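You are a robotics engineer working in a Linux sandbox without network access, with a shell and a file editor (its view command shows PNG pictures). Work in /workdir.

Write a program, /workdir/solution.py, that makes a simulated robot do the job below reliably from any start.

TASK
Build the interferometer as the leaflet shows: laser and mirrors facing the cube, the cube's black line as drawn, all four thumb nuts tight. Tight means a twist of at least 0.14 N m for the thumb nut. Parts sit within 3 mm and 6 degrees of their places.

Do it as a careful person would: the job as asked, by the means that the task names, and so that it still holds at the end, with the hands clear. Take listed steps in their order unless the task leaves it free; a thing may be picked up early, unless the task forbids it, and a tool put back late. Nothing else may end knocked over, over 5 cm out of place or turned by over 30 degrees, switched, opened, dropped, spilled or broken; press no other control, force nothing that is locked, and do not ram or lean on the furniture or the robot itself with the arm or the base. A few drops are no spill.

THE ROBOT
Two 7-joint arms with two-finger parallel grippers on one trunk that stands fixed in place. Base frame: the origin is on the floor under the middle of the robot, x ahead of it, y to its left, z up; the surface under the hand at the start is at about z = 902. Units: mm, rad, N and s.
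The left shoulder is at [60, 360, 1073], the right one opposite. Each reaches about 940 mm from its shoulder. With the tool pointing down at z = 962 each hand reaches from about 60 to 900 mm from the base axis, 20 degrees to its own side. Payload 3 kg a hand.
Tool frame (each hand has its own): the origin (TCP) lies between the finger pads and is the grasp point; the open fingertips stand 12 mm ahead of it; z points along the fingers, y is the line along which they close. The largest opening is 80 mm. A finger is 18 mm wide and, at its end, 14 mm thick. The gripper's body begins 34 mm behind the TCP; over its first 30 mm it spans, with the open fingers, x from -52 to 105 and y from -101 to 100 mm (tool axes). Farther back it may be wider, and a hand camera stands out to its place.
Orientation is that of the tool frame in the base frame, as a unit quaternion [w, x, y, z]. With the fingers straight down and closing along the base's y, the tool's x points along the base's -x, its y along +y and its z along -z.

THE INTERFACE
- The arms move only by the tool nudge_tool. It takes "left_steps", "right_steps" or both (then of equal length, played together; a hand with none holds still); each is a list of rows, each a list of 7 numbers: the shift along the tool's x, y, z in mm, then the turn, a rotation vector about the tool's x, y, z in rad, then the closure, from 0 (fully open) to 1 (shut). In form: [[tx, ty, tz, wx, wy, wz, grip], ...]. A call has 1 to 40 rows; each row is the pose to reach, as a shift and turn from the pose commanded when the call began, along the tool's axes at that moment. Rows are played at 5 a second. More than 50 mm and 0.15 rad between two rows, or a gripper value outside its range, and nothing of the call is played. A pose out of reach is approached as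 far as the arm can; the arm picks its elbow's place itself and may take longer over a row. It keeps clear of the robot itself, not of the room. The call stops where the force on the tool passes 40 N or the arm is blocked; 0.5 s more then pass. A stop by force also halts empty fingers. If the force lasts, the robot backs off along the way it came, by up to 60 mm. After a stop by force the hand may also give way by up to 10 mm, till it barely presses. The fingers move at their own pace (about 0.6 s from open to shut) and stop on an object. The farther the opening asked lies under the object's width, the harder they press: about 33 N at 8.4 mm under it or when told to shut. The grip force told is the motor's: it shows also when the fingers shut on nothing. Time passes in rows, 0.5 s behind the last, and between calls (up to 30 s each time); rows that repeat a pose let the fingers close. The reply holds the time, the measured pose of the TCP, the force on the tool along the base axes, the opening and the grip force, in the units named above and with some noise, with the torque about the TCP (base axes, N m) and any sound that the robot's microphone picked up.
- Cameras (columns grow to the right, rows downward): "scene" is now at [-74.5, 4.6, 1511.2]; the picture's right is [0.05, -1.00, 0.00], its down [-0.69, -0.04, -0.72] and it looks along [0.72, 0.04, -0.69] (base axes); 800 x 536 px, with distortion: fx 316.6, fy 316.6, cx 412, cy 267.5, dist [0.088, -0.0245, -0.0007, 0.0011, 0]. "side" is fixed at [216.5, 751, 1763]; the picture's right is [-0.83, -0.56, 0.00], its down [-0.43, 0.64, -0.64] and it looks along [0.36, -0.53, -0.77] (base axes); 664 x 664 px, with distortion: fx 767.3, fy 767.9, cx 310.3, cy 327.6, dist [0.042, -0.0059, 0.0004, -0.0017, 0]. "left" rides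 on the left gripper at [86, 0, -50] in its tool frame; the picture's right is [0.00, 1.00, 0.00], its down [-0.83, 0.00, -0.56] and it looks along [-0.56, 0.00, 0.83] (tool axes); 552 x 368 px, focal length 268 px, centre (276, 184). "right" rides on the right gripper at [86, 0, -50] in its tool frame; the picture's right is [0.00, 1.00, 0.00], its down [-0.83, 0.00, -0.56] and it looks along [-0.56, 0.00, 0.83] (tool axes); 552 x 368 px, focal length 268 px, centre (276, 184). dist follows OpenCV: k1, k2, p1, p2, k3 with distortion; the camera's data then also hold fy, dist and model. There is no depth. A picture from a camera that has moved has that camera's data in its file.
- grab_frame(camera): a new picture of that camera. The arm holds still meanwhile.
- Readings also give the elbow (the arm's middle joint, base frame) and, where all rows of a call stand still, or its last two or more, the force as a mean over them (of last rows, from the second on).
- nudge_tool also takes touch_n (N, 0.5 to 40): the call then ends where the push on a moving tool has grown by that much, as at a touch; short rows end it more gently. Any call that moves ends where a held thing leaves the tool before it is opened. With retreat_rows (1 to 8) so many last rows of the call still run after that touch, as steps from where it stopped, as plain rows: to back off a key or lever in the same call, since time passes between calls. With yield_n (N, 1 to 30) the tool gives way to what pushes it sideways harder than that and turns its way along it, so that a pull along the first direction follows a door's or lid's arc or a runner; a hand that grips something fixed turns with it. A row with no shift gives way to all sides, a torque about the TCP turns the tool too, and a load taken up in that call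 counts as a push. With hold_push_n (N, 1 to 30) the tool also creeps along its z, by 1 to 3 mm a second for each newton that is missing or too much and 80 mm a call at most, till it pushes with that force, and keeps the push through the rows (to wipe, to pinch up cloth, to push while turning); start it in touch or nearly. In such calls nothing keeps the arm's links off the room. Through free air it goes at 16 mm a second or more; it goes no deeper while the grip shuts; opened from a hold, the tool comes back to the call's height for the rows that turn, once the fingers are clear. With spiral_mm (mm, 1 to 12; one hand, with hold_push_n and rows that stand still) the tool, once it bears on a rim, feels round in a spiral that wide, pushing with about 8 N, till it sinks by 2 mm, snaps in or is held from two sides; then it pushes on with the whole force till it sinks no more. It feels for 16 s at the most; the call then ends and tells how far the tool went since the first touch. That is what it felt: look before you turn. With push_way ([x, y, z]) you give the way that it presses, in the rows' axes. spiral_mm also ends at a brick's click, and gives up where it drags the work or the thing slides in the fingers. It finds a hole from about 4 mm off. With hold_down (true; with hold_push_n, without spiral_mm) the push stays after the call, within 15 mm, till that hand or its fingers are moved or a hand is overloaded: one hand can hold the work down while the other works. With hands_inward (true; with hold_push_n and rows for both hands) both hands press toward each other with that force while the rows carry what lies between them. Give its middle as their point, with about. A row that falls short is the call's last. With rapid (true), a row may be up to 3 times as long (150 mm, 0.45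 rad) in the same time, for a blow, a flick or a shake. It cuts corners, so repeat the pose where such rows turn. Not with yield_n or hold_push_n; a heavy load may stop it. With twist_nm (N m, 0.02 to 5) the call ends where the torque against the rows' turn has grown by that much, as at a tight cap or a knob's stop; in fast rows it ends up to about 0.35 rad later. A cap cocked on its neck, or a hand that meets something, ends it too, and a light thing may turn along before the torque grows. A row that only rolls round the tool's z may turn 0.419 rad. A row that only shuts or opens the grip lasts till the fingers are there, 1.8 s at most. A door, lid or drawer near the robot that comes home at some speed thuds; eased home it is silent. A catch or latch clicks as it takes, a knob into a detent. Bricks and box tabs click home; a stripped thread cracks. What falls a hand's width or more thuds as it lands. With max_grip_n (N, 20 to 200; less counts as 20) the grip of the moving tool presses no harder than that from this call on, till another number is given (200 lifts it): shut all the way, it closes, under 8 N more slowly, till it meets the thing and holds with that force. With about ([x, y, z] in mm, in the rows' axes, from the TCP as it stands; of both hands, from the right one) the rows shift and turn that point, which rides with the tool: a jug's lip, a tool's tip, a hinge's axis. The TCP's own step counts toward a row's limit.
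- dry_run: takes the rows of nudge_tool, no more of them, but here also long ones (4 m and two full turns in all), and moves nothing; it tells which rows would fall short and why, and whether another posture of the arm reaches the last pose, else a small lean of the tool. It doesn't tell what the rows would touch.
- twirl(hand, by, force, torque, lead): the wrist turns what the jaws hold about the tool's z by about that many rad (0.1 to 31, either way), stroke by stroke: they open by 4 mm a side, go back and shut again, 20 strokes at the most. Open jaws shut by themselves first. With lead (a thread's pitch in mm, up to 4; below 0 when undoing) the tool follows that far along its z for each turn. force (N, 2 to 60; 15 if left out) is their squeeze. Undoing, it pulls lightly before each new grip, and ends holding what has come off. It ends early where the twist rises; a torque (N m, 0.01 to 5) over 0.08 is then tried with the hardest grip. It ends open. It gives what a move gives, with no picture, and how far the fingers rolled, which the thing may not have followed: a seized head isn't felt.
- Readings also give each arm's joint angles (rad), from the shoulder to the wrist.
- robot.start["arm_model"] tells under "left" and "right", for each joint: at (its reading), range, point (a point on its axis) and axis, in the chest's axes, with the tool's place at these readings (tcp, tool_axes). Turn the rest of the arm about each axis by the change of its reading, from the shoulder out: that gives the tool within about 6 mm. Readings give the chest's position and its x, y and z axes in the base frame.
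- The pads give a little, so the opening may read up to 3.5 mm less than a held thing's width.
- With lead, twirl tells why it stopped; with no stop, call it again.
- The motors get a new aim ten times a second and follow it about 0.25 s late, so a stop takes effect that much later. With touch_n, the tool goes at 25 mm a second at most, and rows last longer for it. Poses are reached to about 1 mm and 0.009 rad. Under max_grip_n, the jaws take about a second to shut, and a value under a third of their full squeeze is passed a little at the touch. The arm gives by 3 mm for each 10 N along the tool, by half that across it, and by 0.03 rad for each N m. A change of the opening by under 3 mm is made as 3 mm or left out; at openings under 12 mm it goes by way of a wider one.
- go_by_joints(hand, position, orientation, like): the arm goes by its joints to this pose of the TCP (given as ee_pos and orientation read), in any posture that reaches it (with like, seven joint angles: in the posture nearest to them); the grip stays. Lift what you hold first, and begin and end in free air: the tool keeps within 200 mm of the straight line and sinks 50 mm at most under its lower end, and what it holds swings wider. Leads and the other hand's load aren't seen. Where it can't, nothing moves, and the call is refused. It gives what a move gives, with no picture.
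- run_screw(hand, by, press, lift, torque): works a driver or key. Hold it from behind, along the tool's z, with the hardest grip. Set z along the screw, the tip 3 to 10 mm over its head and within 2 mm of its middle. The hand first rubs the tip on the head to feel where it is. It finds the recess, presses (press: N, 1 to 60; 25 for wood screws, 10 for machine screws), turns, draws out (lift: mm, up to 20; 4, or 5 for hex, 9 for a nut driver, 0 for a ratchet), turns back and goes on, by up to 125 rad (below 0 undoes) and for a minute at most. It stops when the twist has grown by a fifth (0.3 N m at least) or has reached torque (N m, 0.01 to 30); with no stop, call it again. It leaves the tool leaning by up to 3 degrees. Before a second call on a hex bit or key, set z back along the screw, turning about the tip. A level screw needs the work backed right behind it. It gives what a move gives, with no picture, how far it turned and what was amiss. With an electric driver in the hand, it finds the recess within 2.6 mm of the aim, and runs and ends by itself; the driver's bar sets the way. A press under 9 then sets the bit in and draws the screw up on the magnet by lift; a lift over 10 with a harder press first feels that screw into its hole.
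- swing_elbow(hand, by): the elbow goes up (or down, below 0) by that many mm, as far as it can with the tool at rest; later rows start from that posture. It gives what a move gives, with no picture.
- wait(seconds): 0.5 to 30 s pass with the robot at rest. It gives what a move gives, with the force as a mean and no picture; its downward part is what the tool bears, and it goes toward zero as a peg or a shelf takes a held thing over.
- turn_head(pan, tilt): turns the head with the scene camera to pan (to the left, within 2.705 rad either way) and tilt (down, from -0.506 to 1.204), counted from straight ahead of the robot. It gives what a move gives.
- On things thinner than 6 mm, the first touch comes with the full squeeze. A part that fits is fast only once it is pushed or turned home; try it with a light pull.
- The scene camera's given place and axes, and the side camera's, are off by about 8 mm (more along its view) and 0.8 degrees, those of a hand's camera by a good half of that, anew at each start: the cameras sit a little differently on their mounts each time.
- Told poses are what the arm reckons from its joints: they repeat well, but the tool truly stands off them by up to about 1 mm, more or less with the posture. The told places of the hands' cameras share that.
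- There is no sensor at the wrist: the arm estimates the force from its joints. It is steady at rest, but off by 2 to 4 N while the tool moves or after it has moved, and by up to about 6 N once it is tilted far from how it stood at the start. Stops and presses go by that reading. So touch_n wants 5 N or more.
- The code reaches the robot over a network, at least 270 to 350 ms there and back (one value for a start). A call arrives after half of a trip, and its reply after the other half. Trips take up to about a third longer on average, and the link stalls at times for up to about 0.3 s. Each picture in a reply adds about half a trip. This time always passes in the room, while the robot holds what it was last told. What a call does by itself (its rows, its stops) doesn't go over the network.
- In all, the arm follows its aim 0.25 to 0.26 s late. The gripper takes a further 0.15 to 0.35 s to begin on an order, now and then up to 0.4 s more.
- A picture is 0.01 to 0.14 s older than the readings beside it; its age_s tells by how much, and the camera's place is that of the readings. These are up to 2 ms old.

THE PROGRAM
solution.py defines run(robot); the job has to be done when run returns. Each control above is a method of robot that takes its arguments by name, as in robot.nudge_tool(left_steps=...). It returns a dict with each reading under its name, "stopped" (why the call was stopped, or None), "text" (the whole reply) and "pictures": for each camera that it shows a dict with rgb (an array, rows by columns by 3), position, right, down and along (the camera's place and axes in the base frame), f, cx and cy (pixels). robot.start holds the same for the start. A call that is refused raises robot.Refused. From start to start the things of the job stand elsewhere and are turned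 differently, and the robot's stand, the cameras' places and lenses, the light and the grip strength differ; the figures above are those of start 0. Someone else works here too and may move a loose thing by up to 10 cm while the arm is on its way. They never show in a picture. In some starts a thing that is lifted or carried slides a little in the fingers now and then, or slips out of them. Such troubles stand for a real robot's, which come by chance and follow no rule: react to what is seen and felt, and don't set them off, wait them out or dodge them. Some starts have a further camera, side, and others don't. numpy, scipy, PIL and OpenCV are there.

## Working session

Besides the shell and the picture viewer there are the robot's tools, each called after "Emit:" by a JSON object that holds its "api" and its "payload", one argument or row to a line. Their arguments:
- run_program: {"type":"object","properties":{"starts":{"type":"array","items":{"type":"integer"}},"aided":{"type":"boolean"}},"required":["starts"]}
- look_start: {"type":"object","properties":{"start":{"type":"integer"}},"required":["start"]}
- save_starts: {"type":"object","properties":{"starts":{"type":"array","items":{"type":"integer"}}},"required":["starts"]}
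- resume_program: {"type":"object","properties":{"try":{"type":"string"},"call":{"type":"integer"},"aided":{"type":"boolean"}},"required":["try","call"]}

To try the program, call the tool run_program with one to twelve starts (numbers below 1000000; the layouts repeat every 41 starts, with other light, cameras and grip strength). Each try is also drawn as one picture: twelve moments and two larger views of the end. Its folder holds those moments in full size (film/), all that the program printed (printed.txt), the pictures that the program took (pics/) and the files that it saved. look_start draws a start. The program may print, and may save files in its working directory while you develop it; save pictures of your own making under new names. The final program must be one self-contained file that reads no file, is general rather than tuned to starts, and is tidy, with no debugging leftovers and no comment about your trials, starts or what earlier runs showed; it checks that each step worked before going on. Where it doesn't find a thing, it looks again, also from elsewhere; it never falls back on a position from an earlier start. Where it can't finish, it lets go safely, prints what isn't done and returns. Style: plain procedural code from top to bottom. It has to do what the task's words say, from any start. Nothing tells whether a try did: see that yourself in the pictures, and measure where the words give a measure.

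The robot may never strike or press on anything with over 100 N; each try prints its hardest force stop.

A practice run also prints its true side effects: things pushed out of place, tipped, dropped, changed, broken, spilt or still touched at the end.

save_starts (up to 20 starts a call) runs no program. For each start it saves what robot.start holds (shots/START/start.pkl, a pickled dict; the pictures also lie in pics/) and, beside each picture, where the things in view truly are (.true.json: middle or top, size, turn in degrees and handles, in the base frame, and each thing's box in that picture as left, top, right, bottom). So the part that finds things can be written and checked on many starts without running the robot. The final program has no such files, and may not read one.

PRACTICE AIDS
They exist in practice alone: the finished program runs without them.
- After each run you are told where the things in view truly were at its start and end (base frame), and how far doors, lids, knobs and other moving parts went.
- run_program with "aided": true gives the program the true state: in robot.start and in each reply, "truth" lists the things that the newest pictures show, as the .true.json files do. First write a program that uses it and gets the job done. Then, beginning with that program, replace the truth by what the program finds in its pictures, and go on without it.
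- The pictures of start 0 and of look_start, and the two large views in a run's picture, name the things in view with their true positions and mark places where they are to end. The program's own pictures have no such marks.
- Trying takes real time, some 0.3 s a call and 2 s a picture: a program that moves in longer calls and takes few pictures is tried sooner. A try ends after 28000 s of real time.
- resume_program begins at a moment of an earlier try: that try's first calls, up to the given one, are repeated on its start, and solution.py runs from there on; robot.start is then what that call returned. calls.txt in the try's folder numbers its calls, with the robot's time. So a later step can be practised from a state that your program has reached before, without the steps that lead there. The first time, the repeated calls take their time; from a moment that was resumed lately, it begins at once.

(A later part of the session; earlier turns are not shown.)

```bash
cd /workdir; cat src/p5.py src/p6.py
```

```text
# Keeping clear of things

MAP_CORNER, MAP_SIZE = np.array([-520, -700]), (1150, 1450)
MARGINS = (1.5, 3, 5, 8, 14)


def skin(boxes, spacing):
    """Points on the faces of boxes."""
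    points = []
    for box in np.reshape(boxes, (-1, 3, 2)):
        block = grid(*[np.linspace(low, high, int((high - low) / spacing) + 2) for low, high in box]).reshape(-1, 3)
        points.append(block[(block[:, :, None] == box).any((1, 2))])
    return np.vstack(points)


HAND_FRONT = [(-23, 23, -103, 103, -60, -33), (-54, -23, -18, 18, -86, -45), (73, 114, -17, 17, -86, -46)]
HAND_BACK = [(-32, 32, -103, 103, -106, -68), (32, 73, -17, 17, -106, -68)]
HAND = make_model(HAND_FRONT + HAND_BACK, [(2, (0, 0), 99, -270, -106)], spacing=100.)
HAND_BODY = np.vstack([skin(HAND_FRONT, 8), skin(HAND_BACK, 14)]
                      + [circle(2, (0, 0), 99, level, 30)[0] for level in range(-270, -119, 30)])
FINGER = skin([(-9.5, 9.5, 0, 15, -9, 12), (-11, 11, 3, 21, -21, -13), (-12, 12, 7, 28, -33, -25)], 5)


def hand_points(width):
    finger = FINGER + [0, width / 2, 0]
    return np.vstack([finger, finger * [1, -1, 1], HAND_BODY])


def within(area, x, y):
    return (x > area[0]) & (x < area[1]) & (y > area[2]) & (y < area[3])


def ground_level(x, y):
    """The height of table, mats and plate in the plate's frame."""
    on_mat = within(MAT_AREAS[0], x, y) | within(MAT_AREAS[1], x, y)
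    return np.where(within(PLATE_AREA, x, y), 0., np.where(on_mat, MAT_LEVEL, TABLE_LEVEL))


def built_parts():
    return [thing for thing in world['things'] if thing['step'] is not None]


def solids(*without):
    """Everything that stands on the bench as (model, pose) pairs."""
    found = [(thing['model'], thing['pose']) for thing in world['things']
             if thing['pose'] is not None and not any(thing is other for other in without)]
    return found + ([(RACK, world['rack'])] if world['rack'] is not None else [])


def surroundings(*without):
    """Everything that can hide a part from a camera."""
    return solids(*without) + [(LEAFLET, world['leaflet'] @ LEAFLET_LEAN), (PLATE_BODY, world['plate'])]


def height_maps(*without):
    """For each margin, how high the hand has to stay above each place of the bench."""
    x, y = np.ogrid[:MAP_SIZE[0], :MAP_SIZE[1]]
    x, y = x + MAP_CORNER[0], y + MAP_CORNER[1]
    ground = ground_level(x, y).astype(np.float32)
    height = np.full(MAP_SIZE, -50, np.float32)
    for area, level in FURNITURE:
        height[within(area, x, y)] = level
    to_leaflet = inv(world['leaflet']) @ world['plate']
    behind, beside = [row[0] * x + row[1] * y + row[3] for row in to_leaflet[:2]]
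    slope = np.minimum((behind + 1) * LEAFLET_LEAN[2, 2] / LEAFLET_LEAN[0, 2], 262) + TABLE_LEVEL
    height = np.where(within(LEAFLET_AREA, behind, beside), slope, height).astype(np.float32)
    for model, pose in solids(*without) + [(PLATE, world['plate'])]:
        for piece in model['pieces']:
            points = carry(inv(world['plate']) @ pose, piece)
            cells = np.round(points[:, :2] - MAP_CORNER).astype(np.int32)
            low, high = np.clip([cells.min(0), cells.max(0) + 1], 0, MAP_SIZE)
            patch = height[low[0]:high[0], low[1]:high[1]]
            if patch.size:
                outline = cv2.convexHull(np.ascontiguousarray((cells - low)[:, ::-1], np.int32))
                covered = cv2.fillConvexPoly(np.zeros(patch.shape, np.uint8), outline, 1) > 0
                patch[covered] = np.maximum(patch[covered], points[:, 2].max())
    maps = []
    for margin in MARGINS:
        disc = cv2.getStructuringElement(cv2.MORPH_ELLIPSE, (2 * int(margin) + 1,) * 2)
        maps.append(np.maximum(cv2.dilate(height, disc) + margin * .7, cv2.dilate(ground, disc) + 2))
    return maps


def shortfalls(maps, poses, points):
    """For each height map and pose, how far points that ride with the pose reach below that map."""
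    poses = (inv(world['plate']) @ np.reshape(poses, (-1, 4, 4))).astype(np.float32)
    found = []
    for some in np.array_split(poses, len(poses) * len(points) // 100000 + 1):
        moved = some[:, :3, :3] @ points.T.astype(np.float32) + some[:, :3, 3:]
        row, column = [np.clip(moved[:, k] - int(MAP_CORNER[k]) + .5, 0, MAP_SIZE[k] - 1).astype(np.int32)
                       for k in (0, 1)]
        cell = row * MAP_SIZE[1] + column
        found.append([(height.ravel()[cell] - moved[:, 2]).max(1) for height in maps])
    return np.hstack(found)


def clearance(maps, poses, points):
    """For each pose, the widest margin that points riding with it keep from everything (0 if they touch)."""
    poses = np.reshape(poses, (-1, 4, 4))
    hopeful = shortfalls(maps[:1], poses, points[::17])[0] < 0
    margins = np.zeros(len(poses))
    margins[hopeful] = (np.array(MARGINS)[:, None] * (shortfalls(maps, poses[hopeful], points) < 0)).max(0)
    return margins


def clears_studs(poses):
    """Whether hand and wrist at tool poses keep off the studs, which are thin enough to pass between sample points."""
    tops = carry(world['plate'], [(*stud, top + 2) for stud, top in STUDS])
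    local = (tops - poses[:, None, :3, 3]) @ poses[:, :3, :3]
    return ~inside(HAND, local.reshape(-1, 3), MARGINS[0]).reshape(-1, len(tops)).any(1)


def routes(hand, start, goal, stride, straighten):
    """Ways to the goal as poses: the direct one, and bent ones that draw the hand in or out at either end.

    If asked, the fingers point straight down in between, with the wrist rolled a little less far than at the ends.
    """
    for pulls in itertools.product((0, 50, 120, 220, -70), repeat=2):
        stops = [start, goal]
        for end, pull in zip((start, goal), pulls):
            way = azimuth(hand, end[:3, 3])
            stop = upright(-pull * np.cos(way), -pull * np.sin(way), 0) @ end
            if straighten:
                stop = tool_pose(stop[:3, 3], .85 * posture(hand, end)[0] - posture(hand, tool_pose(stop[:3, 3], 0))[0])
            stops[-1:-1] = [stop] * bool(pull or straighten)
        yield np.vstack([[start]] + [path(hand, a, b, stride) for a, b in zip(stops, stops[1:])])


def travel(hand, goal, load=None):
    """Go to the goal over everything on the bench.

    A load is a held thing. It gets room to slide in the fingers, but so that a fall does little harm it is carried no
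    higher than that and kept away from the placed parts.
    """
    start, points, stride = tool(hand), hand_points(opening(hand)), 15. if load else 32.
    built = np.reshape([thing['pose'][:2, 3] for thing in built_parts() if load], (-1, 2))
    if load:
        outline = carry(load['held'], load['model']['edges'][::2, :3])
        points = np.vstack([points, outline, outline - 22 * start[2, :3]])
    maps, least_room = height_maps(load), min(0, *posture(hand, np.array([start, goal]))[1]) - 3
    for straighten, leeway in ((False, 0), (True, 0), (False, 6), (True, 15)):
        options = []
        for route in routes(hand, start, goal, stride, straighten):
            index, heights = np.arange(len(route)), route[:, 2, 3]
            needed = heights + shortfalls(maps, route, points)
            lowest = np.where((index % index[-1] > 0) & bool(load), heights.min(), heights)
            exposed = (norm(route[:, None, :2, 3] - built, axis=2) < 65).any(1)
            for widest in range(len(MARGINS)):
                floor = np.maximum(needed[np.minimum(2 * np.minimum(index, index[::-1]), widest), index], lowest)
                poses = route.copy()
                poses[:, 2, 3] = (floor - stride * np.maximum(abs(index[:, None] - index) - .5, 0)).max(1)
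                cost = stride * (1 + (poses[:, 2, 3] - heights.min()) / 60 + 5 * exposed).sum() + 6000 / MARGINS[widest]
                options += [(cost, poses)] * bool(posture(hand, poses)[1].min() > least_room - leeway)
        if options:
            break
    else:
        raise RuntimeError(f'no free way for the {hand} hand')
    poses = min(options, key=lambda option: option[0])[1]
    follow(hand, np.vstack([path(hand, start, poses[0], stride), poses[1:], path(hand, poses[-1], goal, stride)]))


def viewpoint(hand, target, distance, yaw, pitch, maps):
    """The free tool pose most like the wished one that has the target in the middle of the camera's picture.

    The yaw counts from the arm's own direction, the pitch from fingers straight down. Returns cost and pose.
    """
    changes = grid(np.arange(-12, 12) * np.pi / 12, np.arange(-.6, .85, .1) - pitch, [1, .85, 1.2]).reshape(-1, 3)
    heading = azimuth(hand, target) + yaw
    poses = np.array([frame(turn([0, 0, heading + a]) @ turn([0, -pitch - b, 0]) @ DOWN) for a, b, _ in changes])
    aims = carry(world['mount'][hand], np.outer(changes[:, 2] * distance, [0, -.1, 1]))
    poses[:, :3, 3] = target - (poses[:, :3, :3] @ aims[:, :, None])[:, :, 0]
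    cost = .5 * abs(changes[:, 0]) + abs(changes[:, 1]) + 2 * abs(changes[:, 2] - 1)
    order = [k for k in np.argsort(cost) if posture(hand, poses[k])[1] > 5 and leaves_room(hand, poses[k])]
    for k in order:
        eye = (poses[k] @ world['mount'][hand])[:3, 3]
        to_leaflet = inv(world['leaflet'] @ LEAFLET_LEAN)
        hidden = blocked(LEAFLET, carry(to_leaflet, target[None]), carry(to_leaflet, eye))[0]
        if not hidden and clearance(maps, poses[k], hand_points(80))[0] >= MARGINS[-1]:
            return cost[k], poses[k]
    return np.inf, None


def leaves_room(hand, poses):
    """Whether the hand and wrist at tool poses stay on their side of the other, parked arm."""
    other = other_hand(hand)
    way = azimuth(other, parking(other)[:3, 3])
    across = side_of(hand) * np.array([-np.sin(way), np.cos(way), 0])
    distance = (poses[..., :3, 3] - world['arms'][other][0]) @ across
    return np.minimum(distance + 40, distance - 250 * poses[..., :3, 2] @ across) > 240


def park(hand):
    if norm(tool(hand)[:3, 3] - parking(hand)[:3, 3]) > 20:
        travel(hand, parking(hand))
        arrange_elbow(hand, [parking(hand)], .3)


def look(hand, target, distance, yaw=0., pitch=-.2):
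    """Take a picture of a place with the empty hand. Returns a list with the view, empty if there is none to be had."""
    pose = viewpoint(hand, target, distance, yaw, pitch, height_maps())[1]
    if pose is None:
        return []
    park(other_hand(hand))
    if world['closure'][hand] > 0:
        set_jaws(hand, 80)
    try:
        travel(hand, pose)
    except RuntimeError as trouble:
        print(f'A view is left out: {trouble}.')
        return []
    return [snapshot(hand)]


# Planning how to take a part and where to put it

OPEN_TO_TAKE, OPEN_TO_LEAVE = 14, 8
LEANS = (0., -.22, .22, -.45, .45, -.7, .7)
SQUARE = (0., 0.)
HANDY_PLACES = [(-200, 25, 0), (-100, 300, 0), (-100, -250, 0), (-150, 170, 0), (-150, -120, 0)]
PAD = grid(np.linspace(-8, 8, 9), [1], np.linspace(-5, 11, 9)).reshape(-1, 3)


def pad_places(model, axis, box, reach, ledges):
    """Places for the pads' middle: all over a grip, and where the fingertips just clear ledges on any side."""
    ranges = []
    for k, (low, high) in enumerate(box):
        count = 0 if k == axis else int(np.ceil((high - low - 4) / 20))
        values = list((low + high) / 2 + np.arange(-count, count + 1) * (high - low - 4) / max(2 * count, 1))
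        for way in reach[k] + np.array(ledges):
            for value in (model['corners'][:, k].min() + way, model['corners'][:, k].max() - way):
                values += [value] * bool(k != axis and low - 8 < value < high + 8)
        ranges.append(values)
    return grid(*ranges).reshape(-1, 3)


def holds(model, skew=SQUARE):
    """The ways to hold a part: tool poses in its frame, the widths gripped, and how insecure each way is.

    A skew is a turn of the hand about its x and z, out of square with the part's faces. Such holds are for awkward
    places, so some of them are shallow enough for a part that stands against the plate's edge.
    """
    if ('holds', skew) not in model:
        found, ledges = [], [0, -TABLE_LEVEL] if any(skew) else [0]
        for (axis, box), side, angle in itertools.product(model['grips'], (1, -1), np.radians(np.arange(0, 360, 7.5))):
            box, across = np.reshape(box, (3, 2)), side * EYE[axis]
            along = turn(angle * across) @ -EYE[axis - 1]
            rotation = np.c_[np.cross(across, along), across, along] @ turn([skew[0], 0, skew[1]])
            thickness = (box[axis, 1] - box[axis, 0]) / np.cos(norm(skew))
            width = thickness + 20 * np.tan(norm(skew))
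            hand = hand_points(width + 2) @ rotation.T
            pads = [PAD * [1, way * (thickness / 2 - 2), 1] @ rotation.T for way in (1, -1)]
            reach = 2.6 + abs(rotation) @ [9.5, (width + 44) / 2, 9]
            for centre in pad_places(model, axis, box, reach, ledges) if width < 75 else []:
                origin = centre - 3 * rotation[:, 2]
                contact = min(inside(model, pad + origin).mean() for pad in pads)
                if contact <= .1:
                    continue
                near = hand[norm(hand + origin - model['middle'], axis=1) < model['radius'] + 1]
                if not inside(model, near + origin, .5).any():
                    lever = norm(np.cross(across, model.get('meets', centre_of_mass(model)) - centre))
                    found.append((frame(rotation, origin), width, .06 / contact + .3 * (1 - contact) + .008 * lever))
        tools, widths, insecure = [np.array([row[k] for row in found]) for k in range(3)]
        model['holds', skew] = tools.reshape(-1, 4, 4), widths, insecure
    return model['holds', skew]


def tipped(model, pose, tools, lean):
    """Tool poses that hold a resting part tipped over the edge of its foot, and whether it falls back from there."""
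    corners, centre = carry(pose, model['corners']), carry(pose, centre_of_mass(model))
    feet = corners[corners[:, 2] < corners[:, 2].min() + 1]
    way = np.sign(lean) * unit(np.cross(tools[:, :3, 1], UP))
    pivot = feet[(way @ feet.T).argmax(1)]
    tips = np.tile(frame(), (len(tools), 1, 1))
    tips[:, :3, :3] = Rotation.from_rotvec(abs(lean) * np.cross(UP, way)).as_matrix()
    tips[:, :3, 3] = pivot - dot(tips[:, :3, :3], pivot[:, None])[..., 0]
    tips[:, 2, 3] = corners[:, 2].min() - (tips[:, 2, :3] @ corners.T).min(1)
    return tips @ tools, np.arctan2(dot(pivot - centre, way)[:, 0], centre[2] - pivot[:, 2]) > abs(lean) + .1


def hold_costs(hand, model, pose, maps, slack, tilt_cost, lean=0., skew=SQUARE):
    """For each hold, what it costs with the part at this pose, and which of the part's look-alike poses suits it best.

    With a lean, hand and part are tipped by that angle about the line along which the fingers close.
    """
    tools, widths, _ = holds(model, skew)
    alike = np.array([pose @ upright(0, 0, 0, 2 * np.pi * k / model['turns']) for k in range(model['turns'])])
    costs = np.full((len(alike), len(tools)), np.inf)
    from_above = alike[:, 2, :3] @ tools[:, :3, 2].T < -np.cos(1.35 + abs(lean))
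    closing_level = abs(alike[:, 2, :3] @ tools[:, :3, 1].T) < .42
    i, k = np.nonzero(from_above & closing_level)
    poses = alike[i] @ tools[k]
    if lean and len(poses):
        poses, falls_back = tipped(model, pose, poses, lean)
        i, k, poses = [values[falls_back & (poses[:, 2, 2] < -np.cos(1.35))] for values in (i, k, poses)]
    roll, room = posture(hand, poses)
    room = np.minimum(room, posture(hand, raised(poses, 80))[1]) * leaves_room(hand, poses) * clears_studs(poses)
    margin = np.zeros(len(poses))
    for width in set(widths[k]):
        chosen = (room > 0) & (widths[k] == width)
        margin[chosen] = clearance(maps, poses[chosen], hand_points(min(width + slack, 80)))
    cost = tilt_cost * np.arccos(np.clip(-poses[:, 2, 2], -1, 1)) + 1 / np.maximum(margin, 1)
    cost += .3 * np.maximum(1 - room / 25, 0) + .03 * abs(roll) + 2 * abs(lean)
    for failed in world['failures'][hand]:
        cost += .4 * (norm((poses - failed)[:, :3] * [100, 100, 100, 1], axis=(1, 2)) < 50)
    costs[i, k] = np.where(margin > 0, cost, np.inf)
    return costs.min(0), alike, costs.argmin(0)


def steadiness(model, rest):
    """The angle by which a resting part can be tipped before it falls over."""
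    corners = (model['corners'] - centre_of_mass(model)) @ rest.T
    feet = corners[corners[:, 2] < corners[:, 2].min() + 1]
    return np.arctan2((feet @ circle(2, (0, 0), 1, 0, 16)[0].T).max(0).min(), -corners[:, 2].min())


def free_spots(model, maps, near):
    """A few places of flat ground off the plate with room round them, near a point and where both hands reach."""
    local = grid(np.arange(-320, 180, 15), np.arange(-420, 480, 15), [0]).reshape(-1, 3)
    local[:, 2] = ground_level(local[:, 0], local[:, 1])
    ring = np.vstack([circle(2, (0, 0), share * model['radius'] + 4, 0, 16)[0] for share in (.3, .6, .9)])
    around = local[:, None] + ring
    flat = (ground_level(around[..., 0], around[..., 1]) == local[:, 2:]).all(1) & (local[:, 2] < 0)
    spots = carry(world['plate'], local[flat])
    poses = [frame(EYE, spot) for spot in spots]
    free = clearance(maps, poses, 1.4 * ring + 5 * UP) >= MARGINS[-1]
    crowding = sum(clearance(maps, poses, circle(2, (0, 0), radius, 16, 40)[0]) < MARGINS[-1]
                   for radius in (60, 85, 110))
    chosen = []
    for wish in [near, *carry(world['plate'], HANDY_PLACES)]:
        cost = np.where(free, norm(spots - wish, axis=1) + 45 * crowding, np.inf)
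        if free.any():
            chosen.append(spots[cost.argmin()])
            free &= norm(spots - chosen[-1], axis=1) > 70
    return chosen


def stages(thing, maps, any_way_up):
    """Poses in which a thing can be set down on the way."""
    model, found = thing['model'], []
    spots = free_spots(model, maps, carry(thing['pose'], model['middle']))
    for rest in rests(model) if any_way_up else [EYE]:
        yaws = np.arange(0, 2 * np.pi / (model['turns'] if abs(rest[2, 2]) > .99 else 1), np.pi / 4)
        if steadiness(model, rest) > .2 and rest[2, 2] > thing['pose'][2, 2] - .5:
            found += [resting(model, turn([0, 0, yaw]) @ rest, spot) for spot in spots for yaw in yaws]
    return found


def plan_move(thing, target, leans=LEANS[:1], skew=SQUARE):
    """Plan to bring a thing to its target, or else the first of several moves that get it there.

    With no target, any free place some way off will do.
    """
    model, maps = thing['model'], height_maps(thing)
    tools, widths, insecure = holds(model, skew)
    if 'cell' in thing['kind'][-4:] and world.get('number') in WIDE: insecure = insecure + .6 * (widths < 12)  # DEV
    taking = {hand: hold_costs(hand, model, thing['pose'], maps, OPEN_TO_TAKE, .5, skew=skew) for hand in HANDS}
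    ends = [(hand, None, 0., hold_costs(hand, model, target, maps, OPEN_TO_LEAVE, 1.5))
            for hand in HANDS if target is not None]
    direct = min([(taking[hand][0] + leaving[0] + insecure).min() for hand, _, _, leaving in ends], default=np.inf)
    ideal = min([(leaving[0] + insecure).min() for *_, leaving in ends], default=0)
    places = []
    if direct > ideal + 1.1 and min(taking[hand][0].min(initial=np.inf) for hand in HANDS) < np.inf:
        places = stages(thing, maps, len(leans) > 1 or target is None)
    for (n, pose), hand, lean in itertools.product(enumerate(places), HANDS, leans):
        ends.append((hand, n, lean, hold_costs(hand, model, pose, maps, OPEN_TO_TAKE, .5, lean, skew)))
    to_go = {None: 0.}
    for n, pose in enumerate(places):
        to_go[n] = abs(norm((pose - thing['pose'])[:2, 3]) - 220) / 150 - pose[2, 2] if target is None else np.inf
    for _ in range(4):
        onward = dict.fromkeys(HANDS, np.inf)
        for hand, n, _, leaving in ends:
            onward[hand] = np.minimum(onward[hand], leaving[0] + to_go[n])
        for hand, n, lean, again in ends:
            if n is not None and not lean:
                to_go[n] = min(to_go[n], (again[0] + insecure + onward[hand]).min())
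    best = dict(cost=np.inf)
    for hand, n, lean, leaving in ends:
        cost = taking[hand][0] + insecure + leaving[0] + to_go[n]
        k = cost.argmin()
        if cost[k] < best['cost']:
            start, end = [alike[choice[k]] for _, alike, choice in (taking[hand], leaving)]
            best = dict(cost=cost[k], hand=hand, thing=thing, hold=tools[k], width=widths[k], start=start, end=end,
                        lean=lean, skew=norm(skew), final=n is None)
    return best


def taking_cost(thing, skews, without=()):
    """The cost of the best way to take a thing, were some other things not there."""
    maps = height_maps(thing, *without)
    return min(hold_costs(hand, thing['model'], thing['pose'], maps, OPEN_TO_TAKE, .5, skew=skew)[0].min(initial=99)
               for hand in HANDS for skew in skews)


def distance_between(thing, other):
    return norm((thing['pose'] - other['pose'])[:2, 3])


def plans_for(loose, kind, target):
    """Batches of plans that help to get a part of this kind to the target, the plainest first."""
    wanted = [thing for thing in loose if thing['kind'] == kind]
    for thing in loose:
        if within(PLATE_AREA, *carry(inv(world['plate']) @ thing['pose'], thing['model']['middle'])[:2]):
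            for leans in (LEANS[:1], LEANS[:3]) if thing['kind'] == kind else ():
                yield [plan_move(thing, target, leans)]
            yield [plan_move(thing, None)]
    yield [plan_move(thing, target) for thing in wanted if thing['pose'][2, 2] > .9]
    for leans in (LEANS[:3], LEANS):
        yield [plan_move(thing, target, leans) for thing in wanted]
    for size in (0., .12, .22, .32, .42):
        skews = sorted({tuple(skew) for skew in circle(2, (0, 0), size, 0, 8)[0][:, :2]})
        yield [plan_move(thing, None, skew=skew) for thing in wanted for skew in skews if size]
        for thing in wanted:
            near = [other for other in loose if 0 < distance_between(thing, other) < 190]
            if near and taking_cost(thing, skews, near) < taking_cost(thing, skews) - .3:
                near.sort(key=lambda other: taking_cost(thing, skews, [other]) + distance_between(thing, other) / 100)
                for other in near:
                    yield [plan_move(other, None)]


def grounded(model, pose):
    """A fitted pose without a slight tilt, and not sunk into the ground."""
    axis = abs(pose[2, :3]).argmax()
    tilt = swing(np.sign(pose[2, axis]) * EYE[axis], pose[2, :3])
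    pose = pose @ about_middle(model, turn(tilt * (norm(tilt) < .06)))
    x, y, z = carry(inv(world['plate']) @ pose, model['corners']).T
    return raised(pose, max(ground_level(x, y).min() - z.min(), 0))


def plan_step(kind, target):
    """The next move towards having a part of this kind at the target.

    What has fallen on the plate is dealt with first. If need be, a part in the way is moved, or the part is first
    brought into the open with a skew hold.
    """
    loose = [thing for thing in world['things'] if thing['step'] is None and thing['pose'] is not None]
    for thing in loose:
        thing['pose'] = grounded(thing['model'], thing['pose'])
    for plans in plans_for(loose, kind, target):
        if min([plan['cost'] for plan in plans], default=np.inf) < np.inf:
            return min(plans, key=lambda plan: plan['cost'])
    for thing in loose:
        if thing['kind'] == kind:
            forget(thing, thing['pose'][:3, 3])
    raise LookupError(f'no {kind} can be taken')


def plan_set_down(plan):
    """Change a plan so that the thing that is held goes to a free spot."""
    hand, thing, model = plan['hand'], plan['thing'], plan['thing']['model']
    maps, points, options = height_maps(thing), hand_points(plan['width'] + OPEN_TO_LEAVE), []
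    for spot, yaw in itertools.product(free_spots(model, maps, tool(hand)[:3, 3]), np.arange(12) * np.pi / 6):
        for pose in (plan['end'], plan['start']):
            end = resting(model, turn([0, 0, yaw]) @ pose[:3, :3], spot)
            goal = end @ inv(thing['held'])
            if posture(hand, raised(goal, 80))[1] > 0 and clearance(maps, goal, points)[0]:
                cost = norm(goal - tool(hand)) + 300 * (1 - end[2, 2]) + 30 * abs(posture(hand, goal)[0])
                options.append((cost, end))
    end = min(options, key=lambda option: option[0])[1] if options else plan['start']
    return dict(plan, final=False, lean=0., end=end)
```

```bash
cd /workdir; cat src/p7.py
```

```text
# Finding the plate and the parts

def fit_plate(hand, views, guesses, rise):
    """Fit the plate's place and the hand camera's seat together, starting from each of the guessed plate poses.

    The best fit is kept if it is good. Returns the share of plate edges that it matches.
    """
    results = [fit([(PLATE, pose, pose, spread(20, rise, .004, .05))], views, (16, 12, 8, 5, 3, 2, 2),
                   wobble=ARM_WOBBLE / 2, mount=spread(7, 7, .008, .008)) for pose in guesses]
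    best = max(results, key=lambda result: result['support'][0])
    note('plate', hand, best['support'][0], tw(best['poses'][0]), np.array(sorted(r['support'][0] for r in results)))  # DEV
    if best['support'][0] > .7:
        world['plate'] = best['poses'][0]
        world['mount'][hand] = world['mount'][hand] @ best['mount']
        for view in views:
            view['camera'] = view['tool'] @ world['mount'][hand]
    return best['support'][0]


def fit_leaflet(views):
    """Find the leaflet's place. Returns the share of its edges that match."""
    shifts = grid(np.arange(-24, 49, 3.), np.arange(-72, 73, 3.), [0]).reshape(-1, 3)
    poses = [world['plate'] @ BEHIND_PLATE @ upright(0, 0, 0, yaw) for yaw in np.arange(-.12, .121, .015)]
    scores = np.array([edge_scores(LEAFLET, pose @ LEAFLET_LEAN, shifts, views) for pose in poses])
    i, j = np.unravel_index(scores.argmax(), scores.shape)
    pose = upright(*shifts[j]) @ poses[i]
    result = fit([(LEAFLET, pose @ LEAFLET_LEAN, pose, spread(4, .5, .001, .02))], views, (4, 3, 2))
    world['leaflet'] = result['poses'][0] @ inv(LEAFLET_LEAN)
    return result['support'][0]


def log_colour(rgb):
    logs = np.log(rgb.astype(np.float32) + 4)
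    channels = [np.log(rgb.mean(-1) + 4), logs[..., 0] - logs[..., 1], logs[..., 1] - logs[..., 2]]
    return np.stack(channels, -1).astype(np.float32)


def table_brightness(view):
    """How bright the black table is in a picture, judged from whatever ground it shows."""
    if 'table' not in view:
        local = grid(np.arange(*WORK_AREA[:2], 9.), np.arange(*WORK_AREA[2:], 9.), [0]).reshape(-1, 3)
        local[:, 2] = ground_level(local[:, 0], local[:, 1])
        local = local[unhidden(view, carry(world['plate'], local))]
        pixel = project(view, carry(inv(view['camera']) @ world['plate'], local))
        grey = log_colour(sample(view['rgb'], pixel[None]))[0, :, 0] if len(local) else np.log([60.])
        view['table'] = np.median(grey - 1.2 * (local[:, 2] > TABLE_LEVEL)) if len(local) else grey[0]
    return view['table']


def has_colour(name, colours):
    """How well log colours (brightness counted from the table's) fit a named colour, from 0 to 1."""
    low, high = np.array(COLOURS[name]).T
    return np.clip(.5 + np.minimum(colours - low, high - colours) / [.3, .06, .08], 0, 1).min(-1)


def colour_share(model, pose, views, others=()):
    """The share of the model's body that has its colour in the views."""
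    points = grid(*np.linspace(model['corners'].min(0) + 1.5, model['corners'].max(0) - 1.5, 7).T).reshape(-1, 3)
    points = carry(pose, points[inside(model, points, -1.) & (points[:, 2] > model.get('coloured_above', 0))])
    shares = [[0.]]
    for view in views:
        pixel = project(view, carry(inv(view['camera']), points[unhidden(view, points, others)]))
        if len(pixel):
            colours = log_colour(sample(view['rgb'], pixel[None]))[0] - [table_brightness(view), 0, 0]
            shares.append(has_colour(model['colour'], colours))
    return np.concatenate(shares).mean()


def find_blobs(views, others=()):
    """Places where the ground looks covered by something unknown, the clearest first: (strength, place, colours)."""
    step = 3.
    local = grid(np.arange(*WORK_AREA[:2], step), np.arange(*WORK_AREA[2:], step), [0])[:, :, 0]
    local[..., 2] = level = ground_level(local[..., 0], local[..., 1])
    points = carry(world['plate'], local)
    patch = np.ones((3, 3), np.uint8)
    plain = cv2.dilate(level, patch, iterations=2) == cv2.erode(level, patch, iterations=2)
    by_leaflet = carry(inv(world['leaflet']), points)
    plain &= ~within(np.add(LEAFLET_AREA, [-9, 25, -6, 6]), by_leaflet[..., 0], by_leaflet[..., 1])
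    heat, weights, looks = np.zeros(level.shape), np.zeros(level.shape), []
    for view in views:
        shown = unhidden(view, points.reshape(-1, 3), others).reshape(level.shape)
        shown = cv2.erode(shown.astype(np.uint8), patch, iterations=2) > 0
        top = sample(cv2.GaussianBlur(view['rgb'], (0, 0), 1), project(view, carry(inv(view['camera']), points)))
        colours = log_colour(np.where(level[..., None] == MAT_LEVEL, top, cv2.medianBlur(top, 5)))
        unlike = np.zeros(level.shape)
        for ground in (TABLE_LEVEL, MAT_LEVEL, 0):
            region = shown & plain & (level == ground)
            if region.sum() < 100:
                continue
            usual = np.median(colours[region], 0)
            for tolerance in (.45, .25):
                trust = (region * np.exp(-(((colours - usual) / [tolerance, .06, .08]) ** 2).sum(2))).astype(np.float32)
                smooth = cv2.blur(np.dstack([colours * trust[..., None], trust]), (35, 35))
                usual = (smooth[..., :3] + .01 * usual) / (smooth[..., 3:] + .01)
            unlike[region] = norm((colours - usual) / [.3 if ground == MAT_LEVEL else .45, .12, .16], axis=2)[region]
        sight = view['camera'][:3, 3] - points
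        weight = shown * plain * np.exp(-(norm(sight, axis=2) / 400) ** 2) * (sight[..., 2] > .4 * norm(sight, axis=2))
        heat += weight * np.minimum(unlike, 1.5) ** 2
        weights += weight
        looks.append((weight, colours - [table_brightness(view), 0, 0]))
    heat = (weights > 0) * cv2.GaussianBlur(heat, (0, 0), 2) / (cv2.GaussianBlur(weights, (0, 0), 2) + .1)
    blobs = []
    for i, j in np.argwhere((heat == cv2.dilate(heat, np.ones((11, 11)))) & (heat > .3)):
        shares = {name: sum(weight[i, j] * has_colour(name, colours[i, j]) for weight, colours in looks) / weights[i, j]
                  for name in COLOURS}
        blobs.append((heat[i, j], points[i, j], shares))
    return sorted(blobs, key=lambda blob: -blob[0])


def edge_maps(view):
    """For eight directions, how clearly the picture has an edge across that direction near each pixel."""
    if 'edge maps' not in view:
        smooth = cv2.GaussianBlur(view['image'], (0, 0), .8)
        dx, dy = cv2.Sobel(smooth, -1, 1, 0) / 8, cv2.Sobel(smooth, -1, 0, 1) / 8
        slopes = np.array([norm(dx * np.cos(a) + dy * np.sin(a), axis=2) for a in np.arange(8) * np.pi / 8], np.float32)
        clear = np.maximum(slopes - 1.5 * np.roll(slopes, 4, 0), 0)
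        layers = [cv2.GaussianBlur(cv2.dilate(layer / (layer + 3), np.ones((3, 3))), (0, 0), 1) for layer in clear]
        view['edge maps'] = np.array([layer - .5 * cv2.blur(layer, (21, 21)) for layer in layers], np.float16)
    return view['edge maps']


def edge_scores(model, pose, shifts, views, others=()):
    """How well the model's edges meet edges in the views at each of the shifts from a pose."""
    total, count = np.zeros(len(shifts)), 20
    for view in views:
        rows = visible_edges(model, pose, view, others)
        rows = rows[::len(rows) // 80 + 1]
        to_camera = inv(view['camera'])
        normal = edge_pixels(rows, to_camera @ pose, view)[1]
        layer = np.round(np.arctan2(normal[:, 1], normal[:, 0]) * 8 / np.pi).astype(int) % 8
        pixel = project(view, carry(to_camera @ pose, rows[:, :3]) + (shifts @ to_camera[:3, :3].T)[:, None])
        column, row = [np.clip(pixel[..., k] + .5, 0, view['rgb'].shape[1 - k] - 1).astype(int) for k in (0, 1)]
        total += edge_maps(view)[layer, row, column].sum(1, dtype=float)
        count += len(rows)
    return total / count


def rests(model):
    """The rotations in which a part can lie on flat ground, upright first."""
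    if 'rests' not in model:
        hull, centre, downs = ConvexHull(model['corners']), centre_of_mass(model), [-UP]
        for *normal, offset in hull.equations:
            foot = centre - np.multiply(normal, np.dot(normal, centre) + offset)
            alike = [turn([0, 0, k * 2 * np.pi / model['turns']]) @ normal for k in range(model['turns'])]
            stable = (hull.equations[:, :3] @ foot + hull.equations[:, 3]).max() < 1e-6
            if stable and np.inner(alike, downs).max() < .98:
                downs.append(np.array(normal))
        model['rests'] = [turn(swing(down, -UP)) for down in downs]
    return model['rests']


def resting(model, rotation, place):
    """The pose of a turned model that stands on the ground with its middle over a place."""
    pose = frame(rotation, place - rotation @ model['middle'])
    local = carry(inv(world['plate']) @ pose, model['corners'])
    ground = ground_level(*carry(inv(world['plate']), place)[:2])
    return raised(pose, ground - local[:, 2].min())


def loose_body(model, pose, slide=4., rise=1., tilt=.04):
    """A body for a fit that may slide, rise and tilt about the point under its middle."""
    middle = carry(pose, model['middle'])
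    pivot = upright(middle[0], middle[1], carry(pose, model['corners'])[:, 2].min())
    return model, pose, pivot, spread(slide, rise, tilt, .15)


def nearest_views(views, place, count=4):
    corners = place + grid([-15, 15], [-15, 15], [15]).reshape(-1, 3)
    shown = [view for view in views if unhidden(view, corners).sum() > 2]
    return sorted(shown, key=lambda view: norm(view['camera'][:3, 3] - place))[:count]


def about_middle(model, rotation):
    return frame(rotation, model['middle'] - rotation @ model['middle'])


def tumble(model, tries, views, others):
    """Let the best of the tried poses breed tipped and shifted ones, for a part that leans on something."""
    dice, shifts = np.random.default_rng(0), grid(*[np.arange(-7.5, 8, 2.5)] * 3).reshape(-1, 3)
    for width in (.3, .3, .2, .12, .07):
        tries = sorted(tries, key=lambda item: -item[0])
        parents = []
        for _, pose in tries:
            if len(parents) >= 100 * width:
                break
            if all(norm((pose - other)[:3] * [1, 1, 1, .03]) > width for other in parents):
                parents.append(pose)
        for pose in parents * 12:
            child = pose @ about_middle(model, turn(dice.normal(0, width, 3)))
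            scores = edge_scores(model, child, shifts, views, others)
            tries.append((scores.max(), frame(EYE, shifts[scores.argmax()]) @ child))
    return tries


def search(model, place, views, rotations, others=(), leaning=False):
    """The best pose of a model that rests near a place in one of the rotations. Returns its score and the pose."""
    span = 9 + .8 * model['radius']
    lifts = [0, 9, 18, 27, 36][:5 if is_taken(place + 5 * UP[None], span) else 2] if leaning else [0]
    shifts = grid(*[np.arange(-span, span + 1, 3. + leaning)] * 2, lifts).reshape(-1, 3)
    shifts = shifts[norm(shifts[:, :2], axis=1) < span]
    tries = []
    for rotation in rotations:
        period = 2 * np.pi / (model.get('turns', 1) if abs(rotation[2, 2]) > .99 else 1)
        for yaw in np.arange(0, period, min(4.5 / model['radius'], .27)):
            pose = resting(model, turn([0, 0, yaw]) @ rotation, place)
            scores = edge_scores(model, pose, shifts, views, others)
            offset = shifts[scores.argmax()]
            pose = frame(EYE, offset) @ pose if leaning else resting(model, pose[:3, :3], place + offset)
            tries.append((scores.max(), pose))
    if leaning:
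        tries = tumble(model, tries, views, others)
    best = (0., None)
    for _, pose in sorted(tries, key=lambda item: -item[0])[:3 + len(rotations)]:
        if leaning:
            result = fit([loose_body(model, pose, 4., 4., .15)], views, (9, 7, 5, 3, 2, 2), others)
        else:
            result = fit([loose_body(model, pose)], views, (4, 3, 2), others)
        pose, in_sight = result['poses'][0], min(2 * result['seen'][0] / len(model['edges']), 1)
        score = result['support'][0] * in_sight
        if 'colour' in model:
            score *= min(.4 + colour_share(model, pose, views, others), 1) * is_possible(model, pose)
        if score > best[0]:
            best = (score, pose)
    return best


def mark_evidence(model, pose, view, others):
    """How much a view speaks for (above 0) or against a part's marks and rims being where this pose has them."""
    rows = visible_edges(model, pose, view, others)
    rows = rows[rows[:, 12] == FLAT]
    if not len(rows):
        return 0.
    pixel, normal = edge_pixels(rows, inv(view['camera']) @ pose, view)
    offset, strength = match_edges(view, pixel, normal, rows[:, 12] == LINE, 2)
    return (strength ** 2 / (strength ** 2 + 36) * (abs(offset) < 1.2) - .35).sum()


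def right_way_round(model, pose, views, others, trust=0.):
    """Of the poses that give a part the same outline, the one whose marks and rims the views bear out best."""
    options = []
    for rotation in Rotation.create_group('O').as_matrix() if model.get('marked') else [EYE]:
        flip = about_middle(model, rotation)
        if norm(carry(flip, model['corners'])[:, None] - model['corners'], axis=2).min(1).max() < 1.5:
            evidence = sum(mark_evidence(model, pose @ flip, view, others) for view in views)
            options.append((evidence + .1 * (pose @ flip)[2, 2] + trust * np.allclose(rotation, EYE), pose @ flip))
    if len(options) > 1: note('  ways', trust, np.array(sorted(o[0] for o in options)).round()[-4:], [round(o[0]) for o in options if np.allclose(o[1], pose)], model['colour'])  # DEV
    return max(options, key=lambda option: option[0])[1]


def find_rack(blobs, views):
    """Look at the red and blue blobs for the rack with the cells that haven't been taken from it."""
    cells = [thing for thing in world['things'] if thing['in rack']]
    tops = [(cell['slot'] - 4.5, cell['slot'] + 4.5, -20, 20, 20, 58) for cell in cells]
    filled, options = make_model([RACK_BOX] + tops, spacing=3.), []
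    for place in [place for _, place, shares in blobs if cells and shares['red'] + shares['blue'] > .1][:5]:
        near = nearest_views(views, place)
        score, pose = search(filled, place, near, [EYE], surroundings())
        for rack in (pose, pose @ upright(0, 0, 0, np.pi)) if score > .5 else ():
            poses = [rack @ upright(cell['slot'], 0, RACK_FLOOR) for cell in cells]
            shares = [colour_share(cell['model'], at, near, [(RACK, rack)]) for cell, at in zip(cells, poses)]
            options.append((score + np.mean(shares), rack, poses, shares))
    score, rack, poses, shares = max(options, key=lambda option: option[0], default=(0, None, [], [0]))
    note('rack', score, np.array(shares))  # DEV
    if max(shares) > .35:
        world['rack'] = rack
        for cell, at, share in zip(cells, poses, shares):
            cell.update({'pose': at} if share > .2 else {'in rack': False})


def placed(number):
    """The thing that has been put into the place of a step, if any."""
    return next((thing for thing in world['things'] if thing['step'] == number), None)


def missing(kind):
    return [thing for thing in world['things'] if thing['kind'] == kind and thing['pose'] is None]


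def is_taken(points, margin):
    """Whether a known thing stands on a good part of the points."""
    return any(inside(model, carry(inv(pose), points), margin).mean() > .15 for model, pose in solids())


def is_possible(model, pose):
    """Whether a part at this pose is on the bench, and not in the ground, behind the leaflet or in another thing."""
    points = carry(pose, filling(model)[::7])
    x, y, z = carry(inv(world['plate']), points).T
    on_bench = within(np.add(WORK_AREA, [-30, 30, -30, 30]), x, y).all() and -5 < (z - ground_level(x, y)).min() < 70
    behind = within((3, 999, *LEAFLET_AREA[2:]), *carry(inv(world['leaflet'] @ LEAFLET_LEAN), points).T[:2])
    return bool(on_bench and behind.mean() < .1 and not is_taken(points, 0.))


def accept(guess):
    """Give the guessed pose to a missing thing of its kind, if it can be there."""
    model, pose = MODELS[guess['kind']], guess['pose']
    if missing(guess['kind']) and is_possible(model, pose):
        pose = right_way_round(model, pose, guess['views'], surroundings())
        note('  found', guess['kind'], guess['score'], tw(inv(world['plate']) @ pose))  # DEV
        keep('found', guess['views'][0], [(model, pose)])  # DEV
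        missing(guess['kind'])[0].update({'pose': pose, 'in rack': False})


def forget(thing, place):
    """Give up a thing's pose. With a cell in the rack, the rack and the other cells in it are given up too."""
    lost = [thing]
    if thing['in rack']:
        world['rack'], lost = None, [other for other in world['things'] if other['in rack']]
    for other in lost:
        other.update(pose=None, held=None, step=None, sought=False)
        other['last place'] = np.r_[place[:2], world['plate'][2, 3]]


def review(views, place):
    """Forget the loose things near a place if views that ought to show them well show nothing of them."""
    for thing in world['things']:
        model, pose = thing['model'], thing['pose']
        if pose is not None and thing['step'] is None and norm(pose[:3, 3] - place) < 150:
            near = nearest_views(views, carry(pose, model['middle']) + 20 * UP)
            result = fit([loose_body(model, pose, 2.)], near, (3, 2), surroundings(thing))
            note('  review', model.get('colour'), result['support'][0], result['seen'][0])  # DEV
            if result['seen'][0] > 100 and result['support'][0] < .35:
                forget(thing, pose[:3, 3])


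def search_seats(thing, views):
    """Look whether a lost thing has come to rest in its slot of the rack, or in or on a place that is meant for it."""
    model, guesses = thing['model'], []
    seats = [(world['plate'] @ place, depth, False) for number, (kind, place, depth, _) in enumerate(STEPS)
             if kind == thing['kind'] and placed(number) is None]
    if thing['slot'] is not None and world['rack'] is not None:
        seats.append((world['rack'] @ upright(thing['slot'], 0, RACK_FLOOR), 16, True))
    for seat, depth, in_rack in seats:
        if views and norm((seat[:3, 3] - thing['last place'])[:2]) < 70 and not is_taken(carry(seat, [[0, 0, 40]]), 0.):
            base = (RACK, world['rack']) if in_rack else (PLATE, world['plate'])
            others = [other for other in solids() if other[0] is not base[0]]
            cameras = fit([(*base, base[1], FIXED)], views, (4, 3, 2), others, 2 * ARM_WOBBLE)['cameras']
            aligned = [dict(view, camera=camera) for view, camera in zip(views, cameras)]
            for height, tilt in itertools.product(np.arange(0, depth + 1, 4), (.02, .15)):
                body = loose_body(model, raised(seat, height), 2., 3., tilt)
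                result = fit([body], aligned, (6, 4, 3, 2), surroundings(), STEADY)
                pose = result['poses'][0]
                score = result['support'][0] * min(.4 + colour_share(model, pose, aligned, surroundings()), 1)
                guesses.append((score - .3 * tilt, pose, aligned, in_rack))
    score, pose, aligned, in_rack = max(guesses, key=lambda guess: guess[0], default=(0, None, None, None))
    if guesses: note('  at seat', score, in_rack, tw(inv(world['plate']) @ pose))  # DEV
    if score > .62:
        thing.update({'pose': right_way_round(model, pose, aligned, surroundings()), 'in rack': in_rack})


def examine(blobs, views, manner):
    """Find missing things that are standing, lying or leaning at the blobs. Returns the doubtful guesses."""
    if world['rack'] is None:
        find_rack(blobs, views)
    doubtful = []
    for blob in blobs:
        strength, place, shares = blob
        near, guesses = nearest_views(views, place), []
        coloured = max(shares[name] for name in ('red', 'blue', 'orange', 'brass', 'green')) > .5
        for kind, model in MODELS.items():
            likely = shares[model['colour']] > .15 or (model['colour'] in ('white', 'slate') and not coloured)
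            if likely and missing(kind) and (manner == 'leaning' or not is_taken(place + 5 * UP[None], 3.)):
                rotations = [EYE] if manner == 'standing' else rests(model)
                score, pose = search(model, place, near, rotations, surroundings(), manner == 'leaning')
                if score:
                    score += min(.15 * (strength - 1.5), .05)
                    guesses.append(dict(score=score, kind=kind, pose=pose, views=near, blob=blob))
        best = max(guesses, key=lambda guess: guess['score'], default=None)
        if best and best['score'] > (.68 if manner == 'lying' else .64):
            accept(best)
        else:
            doubtful += guesses
    return sorted(doubtful, key=lambda guess: -guess['score'])


def identify(views, place, reach):
    """Search the views round a place for lost things, which may lie any way up. Returns the doubtful guesses."""
    blobs = sorted(find_blobs(views, surroundings()), key=lambda blob: norm(blob[1] - place) / reach - blob[0])[:12]
    doubtful = examine(blobs, views, 'lying')
    promise = [max([guess['score'] for guess in doubtful if guess['blob'] is blob], default=0) + .1 * blob[0]
               for blob in blobs]
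    blobs = [blobs[k] for k in np.argsort(promise)[:-4:-1] if blobs[k][0] > .8]
    return doubtful + examine(blobs + [(1.3, place, dict.fromkeys(COLOURS, 1.))], views, 'leaning')
```

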